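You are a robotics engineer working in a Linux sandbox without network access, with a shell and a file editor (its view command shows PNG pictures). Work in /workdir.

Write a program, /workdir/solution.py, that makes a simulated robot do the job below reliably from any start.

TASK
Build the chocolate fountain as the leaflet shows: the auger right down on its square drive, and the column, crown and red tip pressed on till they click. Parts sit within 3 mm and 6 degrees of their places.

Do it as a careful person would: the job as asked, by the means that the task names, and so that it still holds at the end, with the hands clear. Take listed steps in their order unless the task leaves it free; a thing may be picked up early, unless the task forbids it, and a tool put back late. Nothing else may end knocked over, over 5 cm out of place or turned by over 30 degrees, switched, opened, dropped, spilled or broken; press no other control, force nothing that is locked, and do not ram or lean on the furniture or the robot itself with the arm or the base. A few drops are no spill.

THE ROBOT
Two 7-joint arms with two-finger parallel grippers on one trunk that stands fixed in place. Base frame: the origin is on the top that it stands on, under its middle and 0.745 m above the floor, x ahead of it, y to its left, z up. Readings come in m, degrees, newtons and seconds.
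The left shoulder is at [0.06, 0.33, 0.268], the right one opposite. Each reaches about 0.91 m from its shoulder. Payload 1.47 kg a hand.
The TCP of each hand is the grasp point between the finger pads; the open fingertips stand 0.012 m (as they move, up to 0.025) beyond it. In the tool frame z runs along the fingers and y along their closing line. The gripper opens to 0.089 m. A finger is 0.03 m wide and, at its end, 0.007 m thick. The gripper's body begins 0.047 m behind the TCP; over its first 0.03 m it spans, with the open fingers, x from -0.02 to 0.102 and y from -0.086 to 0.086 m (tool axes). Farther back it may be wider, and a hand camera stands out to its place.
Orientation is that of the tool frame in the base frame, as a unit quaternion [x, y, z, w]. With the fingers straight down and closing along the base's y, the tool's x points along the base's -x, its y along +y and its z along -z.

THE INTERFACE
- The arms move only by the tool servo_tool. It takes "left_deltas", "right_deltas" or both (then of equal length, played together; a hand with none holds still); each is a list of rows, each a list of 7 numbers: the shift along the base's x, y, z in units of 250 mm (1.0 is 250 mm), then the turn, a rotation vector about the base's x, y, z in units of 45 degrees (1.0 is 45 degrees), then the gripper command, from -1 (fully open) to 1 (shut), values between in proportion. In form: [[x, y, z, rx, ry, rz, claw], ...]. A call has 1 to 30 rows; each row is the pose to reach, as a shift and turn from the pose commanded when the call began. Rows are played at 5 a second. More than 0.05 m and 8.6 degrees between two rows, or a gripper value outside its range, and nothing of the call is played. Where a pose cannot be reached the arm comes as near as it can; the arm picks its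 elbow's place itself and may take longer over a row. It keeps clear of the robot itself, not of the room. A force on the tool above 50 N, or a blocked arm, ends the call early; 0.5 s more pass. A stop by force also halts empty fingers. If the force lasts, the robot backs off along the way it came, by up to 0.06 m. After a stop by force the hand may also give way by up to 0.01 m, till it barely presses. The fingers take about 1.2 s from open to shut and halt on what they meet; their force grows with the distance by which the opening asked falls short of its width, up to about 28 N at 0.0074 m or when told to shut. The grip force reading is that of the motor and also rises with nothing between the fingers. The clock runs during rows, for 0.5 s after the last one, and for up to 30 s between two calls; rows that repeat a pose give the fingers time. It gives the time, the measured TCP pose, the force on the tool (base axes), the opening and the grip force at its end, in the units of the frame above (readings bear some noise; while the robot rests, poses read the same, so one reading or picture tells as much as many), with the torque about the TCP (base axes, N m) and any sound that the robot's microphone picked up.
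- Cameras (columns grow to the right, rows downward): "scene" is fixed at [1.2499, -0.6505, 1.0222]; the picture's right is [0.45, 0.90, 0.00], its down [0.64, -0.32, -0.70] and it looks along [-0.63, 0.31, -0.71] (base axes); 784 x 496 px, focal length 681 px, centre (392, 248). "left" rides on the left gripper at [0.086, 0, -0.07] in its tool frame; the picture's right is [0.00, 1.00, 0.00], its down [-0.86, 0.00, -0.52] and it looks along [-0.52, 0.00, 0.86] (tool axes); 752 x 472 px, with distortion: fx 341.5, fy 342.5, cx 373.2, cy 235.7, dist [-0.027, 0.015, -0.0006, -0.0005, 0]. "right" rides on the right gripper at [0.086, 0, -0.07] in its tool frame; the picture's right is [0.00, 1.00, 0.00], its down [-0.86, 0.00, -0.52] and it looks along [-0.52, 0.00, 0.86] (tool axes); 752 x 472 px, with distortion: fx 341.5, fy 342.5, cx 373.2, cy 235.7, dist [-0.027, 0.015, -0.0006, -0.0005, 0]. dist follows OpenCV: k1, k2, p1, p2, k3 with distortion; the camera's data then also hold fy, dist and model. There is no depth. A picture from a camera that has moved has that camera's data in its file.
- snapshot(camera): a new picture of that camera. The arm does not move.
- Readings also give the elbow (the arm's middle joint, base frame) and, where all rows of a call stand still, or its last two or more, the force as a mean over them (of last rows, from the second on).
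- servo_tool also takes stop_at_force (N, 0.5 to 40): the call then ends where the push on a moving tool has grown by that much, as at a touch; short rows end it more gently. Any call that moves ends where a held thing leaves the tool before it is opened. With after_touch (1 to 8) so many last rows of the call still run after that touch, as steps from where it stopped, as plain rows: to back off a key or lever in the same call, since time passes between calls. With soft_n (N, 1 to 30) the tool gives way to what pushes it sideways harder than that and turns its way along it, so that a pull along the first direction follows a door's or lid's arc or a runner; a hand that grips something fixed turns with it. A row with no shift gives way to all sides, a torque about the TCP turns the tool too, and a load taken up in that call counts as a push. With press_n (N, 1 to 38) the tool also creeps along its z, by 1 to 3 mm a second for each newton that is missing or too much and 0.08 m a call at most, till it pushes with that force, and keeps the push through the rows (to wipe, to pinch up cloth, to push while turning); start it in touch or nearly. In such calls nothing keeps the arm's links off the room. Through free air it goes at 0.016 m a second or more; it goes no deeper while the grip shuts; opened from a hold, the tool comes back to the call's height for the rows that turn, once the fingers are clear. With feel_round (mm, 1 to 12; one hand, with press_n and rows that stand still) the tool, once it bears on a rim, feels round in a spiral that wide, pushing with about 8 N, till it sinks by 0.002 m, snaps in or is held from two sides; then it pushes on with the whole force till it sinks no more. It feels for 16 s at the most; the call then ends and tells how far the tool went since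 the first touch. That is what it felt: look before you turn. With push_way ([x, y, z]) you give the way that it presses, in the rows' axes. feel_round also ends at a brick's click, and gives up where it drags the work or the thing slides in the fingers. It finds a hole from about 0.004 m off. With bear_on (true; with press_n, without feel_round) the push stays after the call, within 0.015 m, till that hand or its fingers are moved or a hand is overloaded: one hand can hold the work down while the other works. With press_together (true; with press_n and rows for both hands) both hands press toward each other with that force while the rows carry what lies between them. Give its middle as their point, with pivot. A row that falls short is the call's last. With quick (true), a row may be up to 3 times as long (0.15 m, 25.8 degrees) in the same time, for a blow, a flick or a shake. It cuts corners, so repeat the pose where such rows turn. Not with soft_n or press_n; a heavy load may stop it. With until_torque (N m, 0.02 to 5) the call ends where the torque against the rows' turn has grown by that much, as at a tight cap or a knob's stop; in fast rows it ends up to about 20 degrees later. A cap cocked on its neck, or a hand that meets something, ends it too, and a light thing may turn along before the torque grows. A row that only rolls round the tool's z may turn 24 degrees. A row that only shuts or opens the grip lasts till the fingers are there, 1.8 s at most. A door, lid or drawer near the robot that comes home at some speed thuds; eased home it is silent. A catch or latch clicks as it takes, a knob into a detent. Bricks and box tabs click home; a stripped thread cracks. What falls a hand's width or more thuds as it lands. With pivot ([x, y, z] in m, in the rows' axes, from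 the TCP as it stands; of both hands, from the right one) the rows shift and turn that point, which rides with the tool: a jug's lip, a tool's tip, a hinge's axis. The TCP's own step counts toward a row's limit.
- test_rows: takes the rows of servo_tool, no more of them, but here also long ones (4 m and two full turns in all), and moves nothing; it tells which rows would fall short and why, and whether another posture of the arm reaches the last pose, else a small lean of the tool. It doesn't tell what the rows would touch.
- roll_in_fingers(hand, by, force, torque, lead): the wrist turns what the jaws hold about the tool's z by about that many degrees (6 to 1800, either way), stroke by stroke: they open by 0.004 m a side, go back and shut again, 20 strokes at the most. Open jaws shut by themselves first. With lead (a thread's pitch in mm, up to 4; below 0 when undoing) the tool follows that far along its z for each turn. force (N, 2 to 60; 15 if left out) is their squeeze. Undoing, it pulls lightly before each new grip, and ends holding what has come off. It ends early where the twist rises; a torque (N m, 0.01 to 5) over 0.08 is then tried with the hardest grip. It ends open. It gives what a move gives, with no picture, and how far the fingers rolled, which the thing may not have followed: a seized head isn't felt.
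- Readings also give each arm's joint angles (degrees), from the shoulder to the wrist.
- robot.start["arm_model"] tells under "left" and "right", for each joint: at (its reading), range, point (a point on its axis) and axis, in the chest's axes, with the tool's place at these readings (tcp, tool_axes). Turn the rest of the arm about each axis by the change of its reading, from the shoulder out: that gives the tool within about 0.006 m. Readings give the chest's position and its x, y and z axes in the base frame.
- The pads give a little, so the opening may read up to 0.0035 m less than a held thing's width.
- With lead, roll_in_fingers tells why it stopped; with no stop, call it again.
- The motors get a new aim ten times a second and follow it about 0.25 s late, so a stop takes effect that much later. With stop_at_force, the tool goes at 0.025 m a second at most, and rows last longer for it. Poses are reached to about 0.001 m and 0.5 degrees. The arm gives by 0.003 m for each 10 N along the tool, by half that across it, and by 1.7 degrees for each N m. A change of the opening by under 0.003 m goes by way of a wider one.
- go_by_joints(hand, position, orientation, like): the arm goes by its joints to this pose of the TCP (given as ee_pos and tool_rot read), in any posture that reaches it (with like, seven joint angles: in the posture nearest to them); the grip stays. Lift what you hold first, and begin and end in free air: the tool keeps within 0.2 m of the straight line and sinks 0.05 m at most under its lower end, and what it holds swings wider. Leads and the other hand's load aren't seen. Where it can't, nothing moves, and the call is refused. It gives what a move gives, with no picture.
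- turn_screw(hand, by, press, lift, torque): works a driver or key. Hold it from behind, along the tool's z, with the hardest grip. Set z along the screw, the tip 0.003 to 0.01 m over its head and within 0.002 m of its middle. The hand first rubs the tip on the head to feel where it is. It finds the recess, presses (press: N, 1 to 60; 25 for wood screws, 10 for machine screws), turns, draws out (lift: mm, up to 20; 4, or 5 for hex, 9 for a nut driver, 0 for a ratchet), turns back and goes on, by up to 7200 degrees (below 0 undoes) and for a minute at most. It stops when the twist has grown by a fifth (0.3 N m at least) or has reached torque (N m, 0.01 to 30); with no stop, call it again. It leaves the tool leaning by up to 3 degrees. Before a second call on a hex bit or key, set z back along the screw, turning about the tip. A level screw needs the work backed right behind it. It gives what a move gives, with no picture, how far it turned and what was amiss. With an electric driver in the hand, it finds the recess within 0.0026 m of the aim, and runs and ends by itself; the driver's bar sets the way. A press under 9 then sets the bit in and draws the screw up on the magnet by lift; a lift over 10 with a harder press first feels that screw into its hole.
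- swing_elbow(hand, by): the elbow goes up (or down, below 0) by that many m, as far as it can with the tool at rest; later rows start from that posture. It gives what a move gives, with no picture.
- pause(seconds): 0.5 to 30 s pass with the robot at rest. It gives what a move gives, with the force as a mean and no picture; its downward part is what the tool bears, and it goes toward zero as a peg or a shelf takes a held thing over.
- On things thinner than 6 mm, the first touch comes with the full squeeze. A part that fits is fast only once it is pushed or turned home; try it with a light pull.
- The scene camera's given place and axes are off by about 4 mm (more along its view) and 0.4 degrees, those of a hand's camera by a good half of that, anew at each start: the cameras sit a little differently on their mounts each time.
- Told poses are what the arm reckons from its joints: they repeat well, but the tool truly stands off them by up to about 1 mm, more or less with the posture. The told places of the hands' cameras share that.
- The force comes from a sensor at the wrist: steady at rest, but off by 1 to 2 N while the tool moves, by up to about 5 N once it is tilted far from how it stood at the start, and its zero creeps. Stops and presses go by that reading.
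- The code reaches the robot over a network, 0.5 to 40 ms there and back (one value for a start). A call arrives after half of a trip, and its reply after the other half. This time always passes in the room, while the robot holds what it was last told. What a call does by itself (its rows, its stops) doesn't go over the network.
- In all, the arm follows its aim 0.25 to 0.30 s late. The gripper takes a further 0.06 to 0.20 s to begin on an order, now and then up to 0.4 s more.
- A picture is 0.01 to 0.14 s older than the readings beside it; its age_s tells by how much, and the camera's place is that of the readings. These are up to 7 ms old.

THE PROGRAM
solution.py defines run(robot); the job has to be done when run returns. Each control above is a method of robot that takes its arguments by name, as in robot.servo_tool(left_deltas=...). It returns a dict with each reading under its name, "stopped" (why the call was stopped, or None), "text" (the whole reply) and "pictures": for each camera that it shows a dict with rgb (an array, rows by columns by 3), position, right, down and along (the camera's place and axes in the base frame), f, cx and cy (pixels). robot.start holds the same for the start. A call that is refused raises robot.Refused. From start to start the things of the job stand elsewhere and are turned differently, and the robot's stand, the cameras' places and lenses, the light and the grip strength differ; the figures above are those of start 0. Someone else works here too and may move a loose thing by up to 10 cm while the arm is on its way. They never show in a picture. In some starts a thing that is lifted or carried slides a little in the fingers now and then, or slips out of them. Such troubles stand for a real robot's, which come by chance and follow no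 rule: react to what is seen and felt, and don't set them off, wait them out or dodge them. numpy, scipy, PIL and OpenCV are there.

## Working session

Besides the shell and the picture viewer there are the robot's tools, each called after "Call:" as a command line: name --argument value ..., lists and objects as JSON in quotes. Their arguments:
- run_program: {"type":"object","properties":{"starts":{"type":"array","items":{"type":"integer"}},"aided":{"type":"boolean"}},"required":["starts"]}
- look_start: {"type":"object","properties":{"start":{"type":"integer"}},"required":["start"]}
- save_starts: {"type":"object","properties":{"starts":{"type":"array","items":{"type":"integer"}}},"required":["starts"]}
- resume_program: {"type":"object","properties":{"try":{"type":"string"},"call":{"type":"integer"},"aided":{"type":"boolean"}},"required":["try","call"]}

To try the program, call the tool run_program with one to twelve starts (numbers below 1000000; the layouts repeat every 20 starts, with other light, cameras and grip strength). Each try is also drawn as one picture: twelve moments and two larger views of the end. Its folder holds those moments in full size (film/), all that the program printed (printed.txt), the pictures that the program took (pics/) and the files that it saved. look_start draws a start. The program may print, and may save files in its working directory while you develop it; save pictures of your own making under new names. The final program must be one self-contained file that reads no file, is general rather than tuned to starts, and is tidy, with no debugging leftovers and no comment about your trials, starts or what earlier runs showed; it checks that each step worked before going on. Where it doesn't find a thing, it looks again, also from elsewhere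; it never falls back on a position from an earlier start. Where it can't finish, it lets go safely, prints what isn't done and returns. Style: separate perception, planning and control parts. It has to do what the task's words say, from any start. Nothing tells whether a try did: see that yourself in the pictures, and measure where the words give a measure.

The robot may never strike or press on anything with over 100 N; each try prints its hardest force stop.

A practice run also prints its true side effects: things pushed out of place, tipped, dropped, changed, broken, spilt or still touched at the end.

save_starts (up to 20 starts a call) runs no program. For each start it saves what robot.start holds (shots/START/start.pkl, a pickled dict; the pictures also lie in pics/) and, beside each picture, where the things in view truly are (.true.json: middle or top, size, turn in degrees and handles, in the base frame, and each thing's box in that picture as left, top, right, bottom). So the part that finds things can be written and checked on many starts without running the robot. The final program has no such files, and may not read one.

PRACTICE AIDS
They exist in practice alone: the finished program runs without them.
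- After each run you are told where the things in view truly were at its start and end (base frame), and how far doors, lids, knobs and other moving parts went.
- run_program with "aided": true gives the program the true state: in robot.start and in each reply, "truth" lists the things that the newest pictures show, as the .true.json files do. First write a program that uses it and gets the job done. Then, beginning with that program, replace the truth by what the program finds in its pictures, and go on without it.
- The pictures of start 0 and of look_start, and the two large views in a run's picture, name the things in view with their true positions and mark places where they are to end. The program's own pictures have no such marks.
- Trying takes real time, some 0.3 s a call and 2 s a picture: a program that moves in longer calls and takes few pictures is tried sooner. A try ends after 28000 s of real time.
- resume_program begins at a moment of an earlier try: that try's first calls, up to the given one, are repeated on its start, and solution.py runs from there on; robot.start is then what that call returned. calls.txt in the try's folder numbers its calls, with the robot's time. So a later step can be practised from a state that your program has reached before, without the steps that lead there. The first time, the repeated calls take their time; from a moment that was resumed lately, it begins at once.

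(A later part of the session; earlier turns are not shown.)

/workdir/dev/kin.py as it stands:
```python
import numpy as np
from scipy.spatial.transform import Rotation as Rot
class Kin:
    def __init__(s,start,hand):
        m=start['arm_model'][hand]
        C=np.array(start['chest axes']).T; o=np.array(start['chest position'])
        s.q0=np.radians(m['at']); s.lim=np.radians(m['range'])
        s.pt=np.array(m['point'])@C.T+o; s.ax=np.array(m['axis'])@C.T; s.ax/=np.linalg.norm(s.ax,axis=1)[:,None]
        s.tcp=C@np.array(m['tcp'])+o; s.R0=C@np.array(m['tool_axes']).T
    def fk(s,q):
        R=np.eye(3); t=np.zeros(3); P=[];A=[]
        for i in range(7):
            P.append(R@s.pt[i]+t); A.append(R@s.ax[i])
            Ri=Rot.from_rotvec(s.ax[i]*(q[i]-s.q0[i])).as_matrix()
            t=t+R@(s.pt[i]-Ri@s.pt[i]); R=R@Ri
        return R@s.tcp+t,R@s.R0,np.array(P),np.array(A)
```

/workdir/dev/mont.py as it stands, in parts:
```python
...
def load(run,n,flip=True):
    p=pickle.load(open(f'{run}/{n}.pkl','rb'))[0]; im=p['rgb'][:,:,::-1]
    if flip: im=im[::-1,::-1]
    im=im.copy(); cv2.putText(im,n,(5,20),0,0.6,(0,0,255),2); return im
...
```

View /workdir/tmp/m.png

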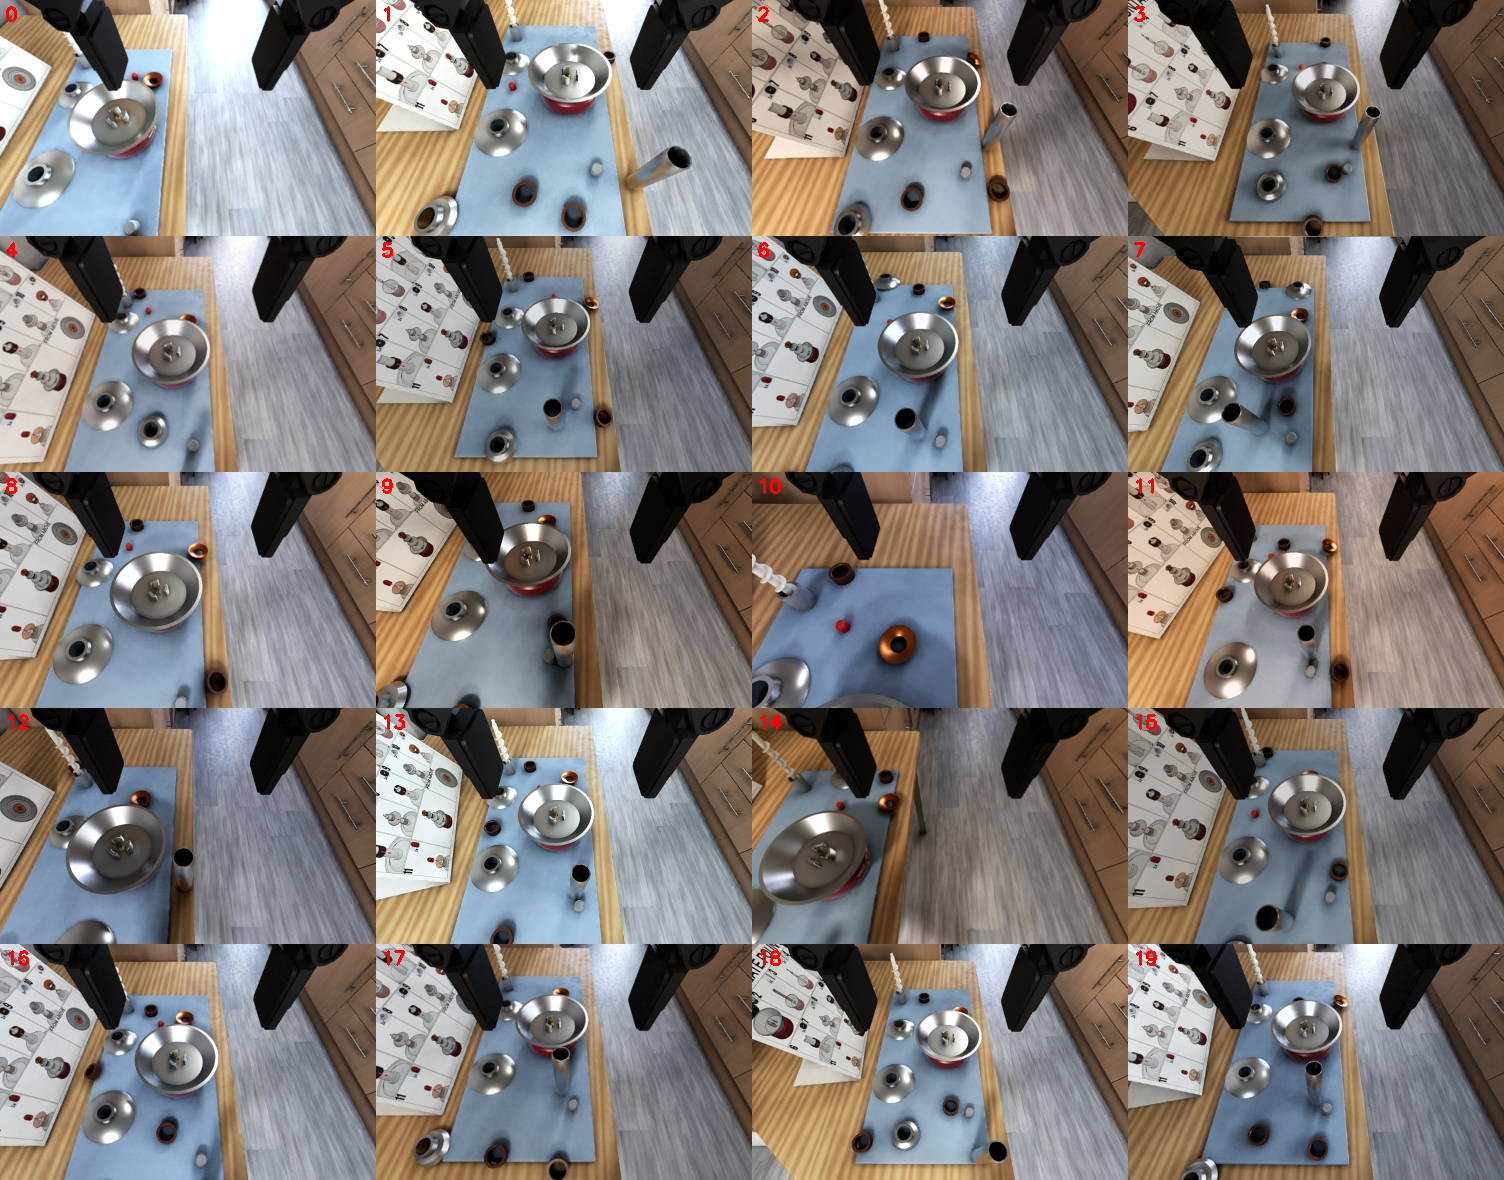

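```bash
cd /workdir; cat > tmp/ik.py <<'E'
import sys; sys.path.insert(0,'dev')
import numpy as np, pickle
from kin import Kin
from scipy.spatial.transform import Rotation as Rot
st=pickle.load(open('shots/7/start.pkl','rb')); k=Kin(st,'right')
np.set_printoptions(precision=4,suppress=True)
for q in ([0,0,0,90,0,90,0],[0,0,0,90,0,90,90],[30,20,0,100,30,60,100],[0,0,0,0,0,0,0]):
    p,R,P,A=k.fk(np.radians(q)); print(q,p,'\n',R,'\n',P,'\n',A)
for s in range(0,20,3):
    st=pickle.load(open(f'shots/{s}/start.pkl','rb')); print(st['chest position'],st['arm_model']['right']['point'][0],st['arm_model']['left']['point'][0],st['arm_model']['left']['axis'][0])
E
python3 tmp/ik.py; python3 -c "
import json;t=json.load(open('/workdir/shots/3/pics/000_scene.true.json'));print(json.dumps(t)[:1500])"
```

```text
[0, 0, 0, 90, 0, 90, 0] [ 0.531  -0.3299  0.3918] 
 [[ 1.      0.0001  0.0001]
 [ 0.0001 -1.     -0.    ]
 [ 0.0001  0.     -1.    ]] 
 [[ 0.0599 -0.3301  0.268 ]
 [ 0.0599 -0.3301  0.268 ]
 [ 0.0599 -0.3301  0.5611]
 [ 0.1124 -0.33    0.561 ]
 [ 0.4549 -0.3301  0.6385]
 [ 0.4549 -0.3301  0.6385]
 [ 0.5309 -0.33    0.5416]] 
 [[ 0.      0.      1.    ]
 [-0.      1.      0.    ]
 [-0.      0.0001  1.    ]
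 [-0.0001  1.     -0.    ]
 [ 1.      0.0002  0.0001]
 [-0.0001  1.     -0.    ]
 [ 0.0001 -0.     -1.    ]]
[0, 0, 0, 90, 0, 90, 90] [ 0.531  -0.3301  0.3918] 
 [[ 0.0001 -1.      0.0001]
 [-1.     -0.0001 -0.    ]
 [ 0.     -0.0001 -1.    ]] 
 [[ 0.0599 -0.3301  0.268 ]
 [ 0.0599 -0.3301  0.268 ]
 [ 0.0599 -0.3301  0.5611]
 [ 0.1124 -0.33    0.561 ]
 [ 0.4549 -0.3301  0.6385]
 [ 0.4549 -0.3301  0.6385]
 [ 0.5309 -0.33    0.5416]] 
 [[ 0.      0.      1.    ]
 [-0.      1.      0.    ]
 [-0.      0.0001  1.    ]
 [-0.0001  1.     -0.    ]
 [ 1.      0.0002  0.0001]
 [-0.0001  1.     -0.    ]
 [ 0.0001 -0.     -1.    ]]
[30, 20, 0, 100, 30, 60, 100] [0.512  0.0324 0.1949] 
 [[ 0.0463 -0.985  -0.1663]
 [-0.908  -0.1109  0.4041]
 [-0.4164  0.1322 -0.8995]] 
 [[ 0.0599 -0.3301  0.268 ]
 [ 0.0599 -0.3301  0.268 ]
 [ 0.1467 -0.28    0.5434]
 [ 0.1894 -0.2553  0.5254]
 [ 0.4799 -0.0876  0.4213]
 [ 0.4799 -0.0876  0.4213]
 [ 0.5368 -0.0281  0.3297]] 
 [[ 0.      0.      1.    ]
 [-0.5     0.866   0.    ]
 [ 0.2961  0.1711  0.9397]
 [-0.5001  0.866   0.    ]
 [ 0.75    0.4332 -0.4999]
 [-0.2167  0.8749  0.433 ]
 [-0.1663  0.404  -0.8995]]
[0, 0, 0, 0, 0, 0, 0] [-0.0412 -0.33    1.1503] 
 [[-1.      0.0001 -0.0001]
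 [-0.0001 -1.      0.0001]
 [-0.0001  0.      1.    ]] 
 [[ 0.0599 -0.3301  0.268 ]
 [ 0.0599 -0.3301  0.268 ]
 [ 0.0599 -0.3301  0.5611]
 [ 0.1124 -0.33    0.561 ]
 [ 0.035  -0.3301  0.9035]
 [ 0.035  -0.3301  0.9035]
 [-0.0411 -0.33    1.0005]] 
 [[ 0.      0.      1.    ]
 [-0.      1.      0.    ]
 [-0.      0.0001  1.    ]
 [-0.0001  1.     -0.    ]
 [-0.0001  0.      1.    ]
 [-0.0001  1.     -0.    ]
 [-0.0001  0.0001  1.    ]]
[0.0, 0.0001, 0.2682] [0.06, -0.33, 0.0] [0.06, 0.33, 0.0] [0.0, 0.0, -1.0]
[0.0001, 0.0, 0.2681] [0.06, -0.33, 0.0] [0.06, 0.33, 0.0] [0.0, 0.0, -1.0]
[-0.0, -0.0001, 0.268] [0.06, -0.33, 0.0] [0.06, 0.33, 0.0] [0.0, 0.0, -1.0]
[-0.0, 0.0001, 0.2679] [0.06, -0.33, 0.0] [0.06, 0.33, 0.0] [0.0, 0.0, -1.0]
[-0.0001, 0.0001, 0.268] [0.06, -0.33, 0.0] [0.06, 0.33, 0.0] [0.0, 0.0, -1.0]
[-0.0, 0.0002, 0.268] [0.06, -0.33, 0.0] [0.06, 0.33, 0.0] [0.0, 0.0, -1.0]
[-0.0002, -0.0001, 0.268] [0.06, -0.33, 0.0] [0.06, 0.33, 0.0] [0.0, 0.0, -1.0]
{"time_s": 0.0, "things": [{"name": "white auger", "centre": [0.77, -0.085, 0.099], "size": [0.023, 0.023, 0.178], "yaw": 0.0, "tilt": 0, "foot_top_z": [0.01, 0.188], "box": [528, 269, 556, 327]}, {"name": "brown spacer", "centre": [0.221, -0.225, 0.016], "size": [0.042, 0.042, 0.018], "yaw": 76.0, "tilt": 22, "foot_top_z": [-0.002, 0.034], "box": [298, 175, 319, 191]}, {"name": "large fountain tier", "centre": [0.43, -0.1, 0.023], "size": [0.12, 0.12, 0.026], "yaw": 0.0, "tilt": 0, "foot_top_z": [0.01, 0.036], "box": [381, 199, 439, 240]}, {"name": "brown spacer", "centre": [0.33, -0.273, 0.019], "size": [0.042, 0.042, 0.018], "yaw": -80.0, "tilt": 0, "foot_top_z": [0.01, 0.028], "box": [301, 210, 323, 231]}, {"name": "medium fountain tier", "centre": [0.674, -0.083, 0.023], "size": [0.096, 0.096, 0.026], "yaw":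 118.0, "tilt": 0, "foot_top_z": [0.01, 0.036], "box": [467, 275, 521, 318]}, {"name": "brown spacer", "centre": [0.836, -0.265, 0.019], "size": [0.042, 0.042, 0.018], "yaw": 125.0, "tilt": 0, "foot_top_z": [0.01, 0.028], "box": [458, 404, 487, 436]}, {"name": "small fountain tier", "centre": [0.302, -0.124, 0.023], "size": [0.072, 0.072, 0.026], "yaw": 173.0, "tilt": 0, "foot_top_z": [0.01, 0.036], "box": [351, 173, 384, 200]}, {"name": "fountain column", "centre": [0.407, -0.338, 0.091], "size": [0.03, 0.03, 0.162], "yaw": 71.0, "tilt": 0, "foot_top_z": [0.01, 0.172], "box": [280, 194, 309, 267]}, {"name": "copper crown", "centre": [0.684, -0.254, 0.019], "size": [0
```

```bash
cd /workdir; mkdir -p src; cat > tmp/collect.py <<'E'
import numpy as np, cv2, pickle, time
from scipy.spatial.transform import Rotation as Rot
DOWN=np.diag([-1.,1,-1]); CAM=np.array([0.086,0,-0.07])
SH={'right':np.array([0.06,-0.33,0.268]),'left':np.array([0.06,0.33,0.268])}
def frame(h,p,r=0): return Rot.from_euler('ZYX',[h,-p,r],degrees=True).as_matrix()@DOWN
def angles(R):
    h,p,r=Rot.from_matrix(R@DOWN).as_euler('ZYX',degrees=True); return np.array([h,-p,r])
def bearing(p,hand='right'): d=p-SH[hand]; return np.degrees(np.arctan2(d[1],d[0]))
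class Arm:
    def __init__(s,robot,hand): s.robot=robot; s.h=hand; s.r=robot.start; s.sync()
    def sync(s): s.p=np.array(s.r[s.h+'_ee_pos']); s.R=Rot.from_quat(s.r[s.h+'_tool_rot']).as_matrix()
    def play(s,P,Rs,claw=-1):
        for i in range(0,len(P),30):
            rows=[[*((p-s.p)/0.25),*(Rot.from_matrix(R@s.R.T).as_rotvec()/np.radians(45)),claw] for p,R in zip(P[i:i+30],Rs[i:i+30])]
            s.r=s.robot.servo_tool(**{s.h+'_deltas':[list(map(float,r)) for r in rows]})
            s.p,s.R=P[i:i+30][-1],Rs[i:i+30][-1]
            if s.r['stopped']: print('STOP',s.r['stopped']); s.sync(); return
    def go(s,p,h,pitch):
        a=angles(s.R); q7=s.r[s.h+'_joint angles'][6]
        if s.h=='right':
            d=a[0]-bearing(s.p); a[0]+=360*round((180-q7-d)/360)
            h=bearing(np.array(p))+(h-bearing(np.array(p)))%360
        b=np.array([h,pitch,0]); p=np.array(p)
        n=int(max(np.linalg.norm(p-s.p)/0.045,np.linalg.norm(b-a)/8))+1
        t=np.r_[np.arange(1,n+1)/n,1]
        s.play([s.p+(p-s.p)*k for k in t],[frame(*(a+(b-a)*k)) for k in t])
def run(robot):
    t0=time.time(); print('wall',t0)
    l=Arm(robot,'left'); tgt=np.array([0.27,0.26,0.42]); l.go(tgt,bearing(tgt,'left')-bearing(l.p,'left'),0)
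    print(l.r['left_joint angles'],l.r['left_elbow'])
    a=Arm(robot,'right'); a.r=l.r
    if a.p[2]<0.28: a.play([a.p+[-0.02*k,0,0.025*k] for k in range(1,5)],[a.R]*4)
    V=[((0.64,-0.13,0.40),180,-12),((0.70,-0.36,0.38),105,0),((0.50,-0.43,0.33),90,22),((0.26,-0.36,0.40),70,0),((0.36,-0.12,0.40),100,-28)]
    out=[]
    for c,h,p in V:
        R=frame(h,p); a.go(np.array(c)-R@CAM,h,p)
        r=robot.snapshot(camera='right'); out.append((r['pictures']['right'],{k:v for k,v in a.r.items() if k!='pictures'},r.get('truth')))
        print(a.r['time_s'],round(time.time()-t0),a.r['right_joint angles'],np.round((np.array(a.r['right_ee_pos'])-a.p)*1e3,1))
    r=robot.snapshot(camera='scene')
    pickle.dump(dict(views=out,scene=(r['pictures']['scene'],r.get('truth')),start=robot.start),open('survey.pkl','wb'))
    print('wall',time.time())
E
cp tmp/collect.py solution.py
```

```text
(no output)
```

Call:
run_program --starts '[1,2,10,14]' --aided true

```text
start 1: the program ran to its end; ended at 16 s after 12 calls; force stops 0; side effects: none; picture: runs/009_start1/film.png
truly, at the start (base frame, m): white auger middle [0.82, -0.085, 0.099], turned 0.0 degrees; brown spacer middle [0.311, -0.26, 0.019], turned -165.0 degrees; large fountain tier middle [0.48, -0.1, 0.023], turned 0.0 degrees; brown spacer middle [0.347, -0.172, 0.019], turned 64.0 degrees; medium fountain tier middle [0.702, -0.091, 0.023], turned 74.0 degrees; brown spacer middle [0.731, -0.375, 0.009], turned 118.0 degrees; small fountain tier middle [0.308, -0.018, 0.019], turned 173.0 degrees; fountain column middle [0.37, -0.38, 0.081], turned -67.0 degrees; copper crown middle [0.732, -0.213, 0.019], turned -22.0 degrees; red auger tip middle [0.605, -0.107, 0.02], turned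 41.0 degrees; chocolate fountain base middle [0.59, -0.255, 0.052], turned 0.0 degrees; blue party board middle [0.59, -0.195, 0.028], turned 0.0 degrees; chocolate fountain leaflet middle [0.692, 0.104, 0.133], turned 1.0 degrees
truly, at the end (base frame, m): white auger middle [0.82, -0.085, 0.099], turned 0.0 degrees; brown spacer middle [0.311, -0.26, 0.019], turned -165.0 degrees; large fountain tier middle [0.48, -0.1, 0.023], turned 0.0 degrees; brown spacer middle [0.347, -0.172, 0.019], turned 64.0 degrees; medium fountain tier middle [0.702, -0.091, 0.023], turned 74.0 degrees; brown spacer middle [0.731, -0.375, 0.009], turned 118.0 degrees; small fountain tier middle [0.308, -0.018, 0.019], turned 173.0 degrees; fountain column middle [0.37, -0.38, 0.081], turned -67.0 degrees; copper crown middle [0.732, -0.213, 0.019], turned -22.0 degrees; red auger tip middle [0.605, -0.107, 0.02], turned 41.0 degrees; chocolate fountain base middle [0.59, -0.255, 0.052], turned 0.0 degrees; blue party board middle [0.59, -0.195, 0.028], turned 0.0 degrees; chocolate fountain leaflet middle [0.692, 0.104, 0.133], turned 1.0 degrees
wall 1798027534.5588868
[40.6, -46.6, -10.8, 121.6, -7.9, 104.2, -131.8] [-0.0681, 0.453, 0.507]
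7.1 11 [60.7, 6.0, -39.4, 100.4, -0.8, 63.9, 22.2] [0.2 0.7 0.4]
9.9 16 [31.1, 39.0, -47.9, 58.9, 28.1, 92.4, 66.8] [-0.1 -0.4 -0.9]
11.7 20 [51.3, -11.5, -56.7, 114.2, 12.8, 74.3, 81.4] [-0.1  0.  -0.4]
13.4 25 [32.4, -50.1, -11.8, 138.7, -9.2, 90.6, 134.8] [-0.1 -0.   0. ]
15.6 29 [44.6, -3.6, 8.9, 110.1, -19.6, 93.1, 135.5] [-0.5  0.8 -0.6]
wall 1798027564.2349823

start 2: the program ran to its end; ended at 17 s after 12 calls; force stops 0; side effects: none; picture: runs/009_start2/film.png
truly, at the start (base frame, m): white auger middle [0.82, -0.085, 0.099], turned 0.0 degrees; brown spacer middle [0.356, -0.374, 0.009], turned -144.0 degrees; large fountain tier middle [0.48, -0.1, 0.023], turned 0.0 degrees; brown spacer middle [0.338, -0.194, 0.019], turned -169.0 degrees; medium fountain tier middle [0.68, -0.095, 0.023], turned 0.0 degrees; brown spacer middle [0.878, -0.187, 0.019], turned 9.0 degrees; small fountain tier middle [0.294, -0.083, 0.023], turned 70.0 degrees; fountain column middle [0.459, -0.366, 0.081], turned 64.0 degrees; copper crown middle [0.75, -0.355, 0.018], turned 50.0 degrees; red auger tip middle [0.718, -0.211, 0.02], turned -108.0 degrees; chocolate fountain base middle [0.59, -0.255, 0.052], turned 0.0 degrees; blue party board middle [0.59, -0.195, 0.028], turned 0.0 degrees; chocolate fountain leaflet middle [0.639, 0.08, 0.133], turned 1.0 degrees
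truly, at the end (base frame, m): white auger middle [0.82, -0.085, 0.099], turned 0.0 degrees; brown spacer middle [0.356, -0.374, 0.009], turned -144.0 degrees; large fountain tier middle [0.48, -0.1, 0.023], turned 0.0 degrees; brown spacer middle [0.338, -0.194, 0.019], turned -169.0 degrees; medium fountain tier middle [0.68, -0.095, 0.023], turned 0.0 degrees; brown spacer middle [0.878, -0.187, 0.019], turned 9.0 degrees; small fountain tier middle [0.294, -0.083, 0.023], turned 70.0 degrees; fountain column middle [0.459, -0.366, 0.081], turned 64.0 degrees; copper crown middle [0.75, -0.355, 0.018], turned 50.0 degrees; red auger tip middle [0.718, -0.211, 0.02], turned -108.0 degrees; chocolate fountain leaflet middle [0.639, 0.08, 0.133], turned 1.0 degrees; chocolate fountain base middle [0.59, -0.255, 0.052], turned 0.0 degrees; blue party board middle [0.59, -0.195, 0.028], turned 0.0 degrees
wall 1798027533.8535137
[27.0, -45.3, -4.3, 121.6, -3.0, 103.6, -127.2] [-0.091, 0.4111, 0.5111]
7.3 10 [58.3, 5.5, -36.9, 100.9, -1.1, 63.5, 22.1] [-0.3  0.2 -0.6]
10.1 15 [30.3, 38.6, -46.2, 58.5, 27.0, 92.2, 67.0] [ 0.5 -0.5 -0.4]
11.9 19 [48.5, -10.7, -54.4, 114.2, 13.7, 74.5, 80.8] [-0.1  0.   0.1]
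13.7 24 [31.1, -49.8, -11.0, 138.7, -8.7, 90.5, 133.9] [-0.   0.2  0. ]
16.5 29 [43.2, -3.6, 10.0, 110.0, -19.6, 93.2, 135.4] [ 1.  -0.7 -0. ]
wall 1798027563.7583284

start 10: the program ran to its end; ended at 17 s after 13 calls; force stops 0; side effects: none; picture: runs/009_start10/film.png
truly, at the start (base frame, m): white auger middle [0.72, -0.085, 0.099], turned 0.0 degrees; brown spacer middle [0.162, -0.241, 0.014], turned 72.0 degrees; large fountain tier middle [0.38, -0.1, 0.023], turned 0.0 degrees; brown spacer middle [0.154, -0.057, 0.009], turned 113.0 degrees; medium fountain tier middle [0.58, -0.095, 0.023], turned 0.0 degrees; brown spacer middle [0.778, -0.136, 0.019], turned 113.0 degrees; small fountain tier middle [0.256, -0.14, 0.023], turned 86.0 degrees; fountain column middle [0.225, -0.274, 0.091], turned 135.0 degrees; copper crown middle [0.645, -0.263, 0.019], turned 112.0 degrees; red auger tip middle [0.674, -0.168, 0.02], turned 65.0 degrees; chocolate fountain base middle [0.49, -0.255, 0.052], turned 0.0 degrees; blue party board middle [0.49, -0.195, 0.028], turned 0.0 degrees; chocolate fountain leaflet middle [0.509, 0.146, 0.133], turned -9.0 degrees
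truly, at the end (base frame, m): white auger middle [0.72, -0.085, 0.099], turned 0.0 degrees; brown spacer middle [0.162, -0.241, 0.014], turned 72.0 degrees; large fountain tier middle [0.38, -0.1, 0.023], turned 0.0 degrees; brown spacer middle [0.154, -0.057, 0.009], turned 113.0 degrees; medium fountain tier middle [0.58, -0.095, 0.023], turned 0.0 degrees; brown spacer middle [0.778, -0.136, 0.019], turned 113.0 degrees; small fountain tier middle [0.256, -0.14, 0.023], turned 86.0 degrees; fountain column middle [0.225, -0.274, 0.091], turned 135.0 degrees; copper crown middle [0.645, -0.263, 0.019], turned 112.0 degrees; red auger tip middle [0.674, -0.168, 0.02], turned 65.0 degrees; chocolate fountain base middle [0.49, -0.255, 0.052], turned 0.0 degrees; chocolate fountain leaflet middle [0.509, 0.146, 0.133], turned -9.0 degrees; blue party board middle [0.49, -0.195, 0.028], turned 0.0 degrees
wall 1798027532.6641114
[19.5, -45.1, -0.5, 121.8, -0.4, 103.3, -142.3] [-0.101, 0.387, 0.512]
8.9 13 [-14.7, 5.6, 39.8, 100.8, -9.6, 64.1, 28.1] [-0.3 -0.1  0.4]
11.6 17 [-10.7, 33.7, 26.3, 59.9, -14.1, 89.2, 86.7] [-0.7 -0.2 -0.4]
13.4 23 [-33.5, -6.1, 22.0, 113.2, 24.4, 78.3, 72.2] [-0.2  0.   0.1]
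15.1 28 [-33.0, -56.8, 25.0, 137.6, 21.1, 95.9, 93.8] [ 0.1 -0.4  0. ]
17.1 31 [-43.5, -43.2, 74.1, 110.4, 13.8, 91.2, 101.9] [-0.1  0.3 -0.1]
wall 1798027564.807777

start 14: the program ran to its end; ended at 16 s after 12 calls; force stops 0; side effects: none; picture: runs/009_start14/film.png
truly, at the start (base frame, m): white auger middle [0.72, -0.085, 0.099], turned 0.0 degrees; brown spacer middle [0.297, -0.234, 0.019], turned -6.0 degrees; large fountain tier middle [0.38, -0.1, 0.023], turned 0.0 degrees; brown spacer middle [0.22, -0.172, 0.019], turned -118.0 degrees; medium fountain tier middle [0.768, -0.192, 0.023], turned 113.0 degrees; brown spacer middle [0.76, -0.319, 0.019], turned 98.0 degrees; small fountain tier middle [0.278, -0.356, 0.022], turned 13.0 degrees; fountain column middle [0.219, -0.244, 0.091], turned -64.0 degrees; copper crown middle [0.659, -0.346, 0.019], turned 138.0 degrees; red auger tip middle [0.652, -0.214, 0.02], turned 98.0 degrees; chocolate fountain base middle [0.49, -0.255, 0.052], turned 0.0 degrees; chocolate fountain leaflet middle [0.525, 0.147, 0.133], turned 1.0 degrees; blue party board middle [0.49, -0.195, 0.028], turned 0.0 degrees
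truly, at the end (base frame, m): white auger middle [0.72, -0.085, 0.099], turned 0.0 degrees; brown spacer middle [0.297, -0.234, 0.019], turned -6.0 degrees; large fountain tier middle [0.38, -0.1, 0.023], turned 0.0 degrees; brown spacer middle [0.22, -0.172, 0.019], turned -118.0 degrees; medium fountain tier middle [0.768, -0.192, 0.023], turned 113.0 degrees; brown spacer middle [0.76, -0.319, 0.019], turned 98.0 degrees; small fountain tier middle [0.278, -0.356, 0.022], turned 13.0 degrees; fountain column middle [0.219, -0.244, 0.091], turned -64.0 degrees; copper crown middle [0.659, -0.346, 0.019], turned 138.0 degrees; red auger tip middle [0.652, -0.214, 0.02], turned 98.0 degrees; chocolate fountain base middle [0.49, -0.255, 0.052], turned 0.0 degrees; blue party board middle [0.49, -0.195, 0.028], turned 0.0 degrees; chocolate fountain leaflet middle [0.525, 0.147, 0.133], turned 1.0 degrees
wall 1798027532.0638807
[33.8, -45.6, -7.6, 121.5, -5.4, 104.0, -117.3] [-0.0799, 0.4319, 0.5099]
7.7 11 [-36.1, 9.7, 64.0, 100.3, -15.5, 65.3, 31.8] [-0.1  0.1 -0. ]
10.5 16 [-16.9, 36.5, 38.3, 58.9, -21.5, 91.0, 90.3] [ 0.2 -0.2 -0.3]
12.3 20 [-53.9, -7.9, 40.9, 113.3, 27.0, 79.1, 69.9] [-0.2  0.   0.1]
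14.1 25 [-46.1, -62.3, 30.2, 136.6, 27.1, 100.9, 84.4] [ 0.2 -0.4 -0.3]
16.1 29 [-50.7, -58.9, 70.3, 109.1, 26.1, 96.8, 89.4] [ 0.5  0.5 -0.6]
wall 1798027562.2512302
```

```bash
cd /workdir; python3 - <<'E'
s=open('tmp/collect.py').read()
s=s.replace("""        r=robot.snapshot(camera='right'); out""","""        L(a.r['time_s'],a.r['right_joint angles'],a.r['right_elbow'])
        try:
            a.r=robot.swing_elbow(hand='right',by=0.2); L('swing',a.r['time_s'],a.r['right_joint angles'],a.r['right_elbow'],np.round((np.array(a.r['right_ee_pos'])-a.p)*1e3,1),a.r['text'][:200] if h==105 else '')
        except robot.Refused as e: L('refused',e)
        r=robot.snapshot(camera='right'); out""")
s=s.replace("""        print(a.r['time_s'],round""","""        L(a.r['time_s'],round""").replace("print(l.r[","L(l.r[").replace("print('wall'","L('wall'")
s=s.replace("def run(robot):","def L(*a): print(*a,file=open('log.txt','a'))\ndef run(robot):")
s+="""    a.go([0.45,-0.25,0.36],90,0); L(a.r['time_s'],a.r['right_joint angles'])
    try:
        a.r=robot.go_by_joints(hand='right',position=[0.45,-0.25,0.36],orientation=list(Rot.from_matrix(frame(90,0)).as_quat()),like=[11,-15,0,105,0,90,100]); L('gbj',a.r['time_s'],a.r['right_joint angles'],np.round((np.array(a.r['right_ee_pos'])-a.p)*1e3,1),a.r['text'][:300])
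    except robot.Refused as e: L('refused',e)
    L('wall',time.time())
"""
open('solution.py','w').write(s)
E
```

```text
(no output)
```

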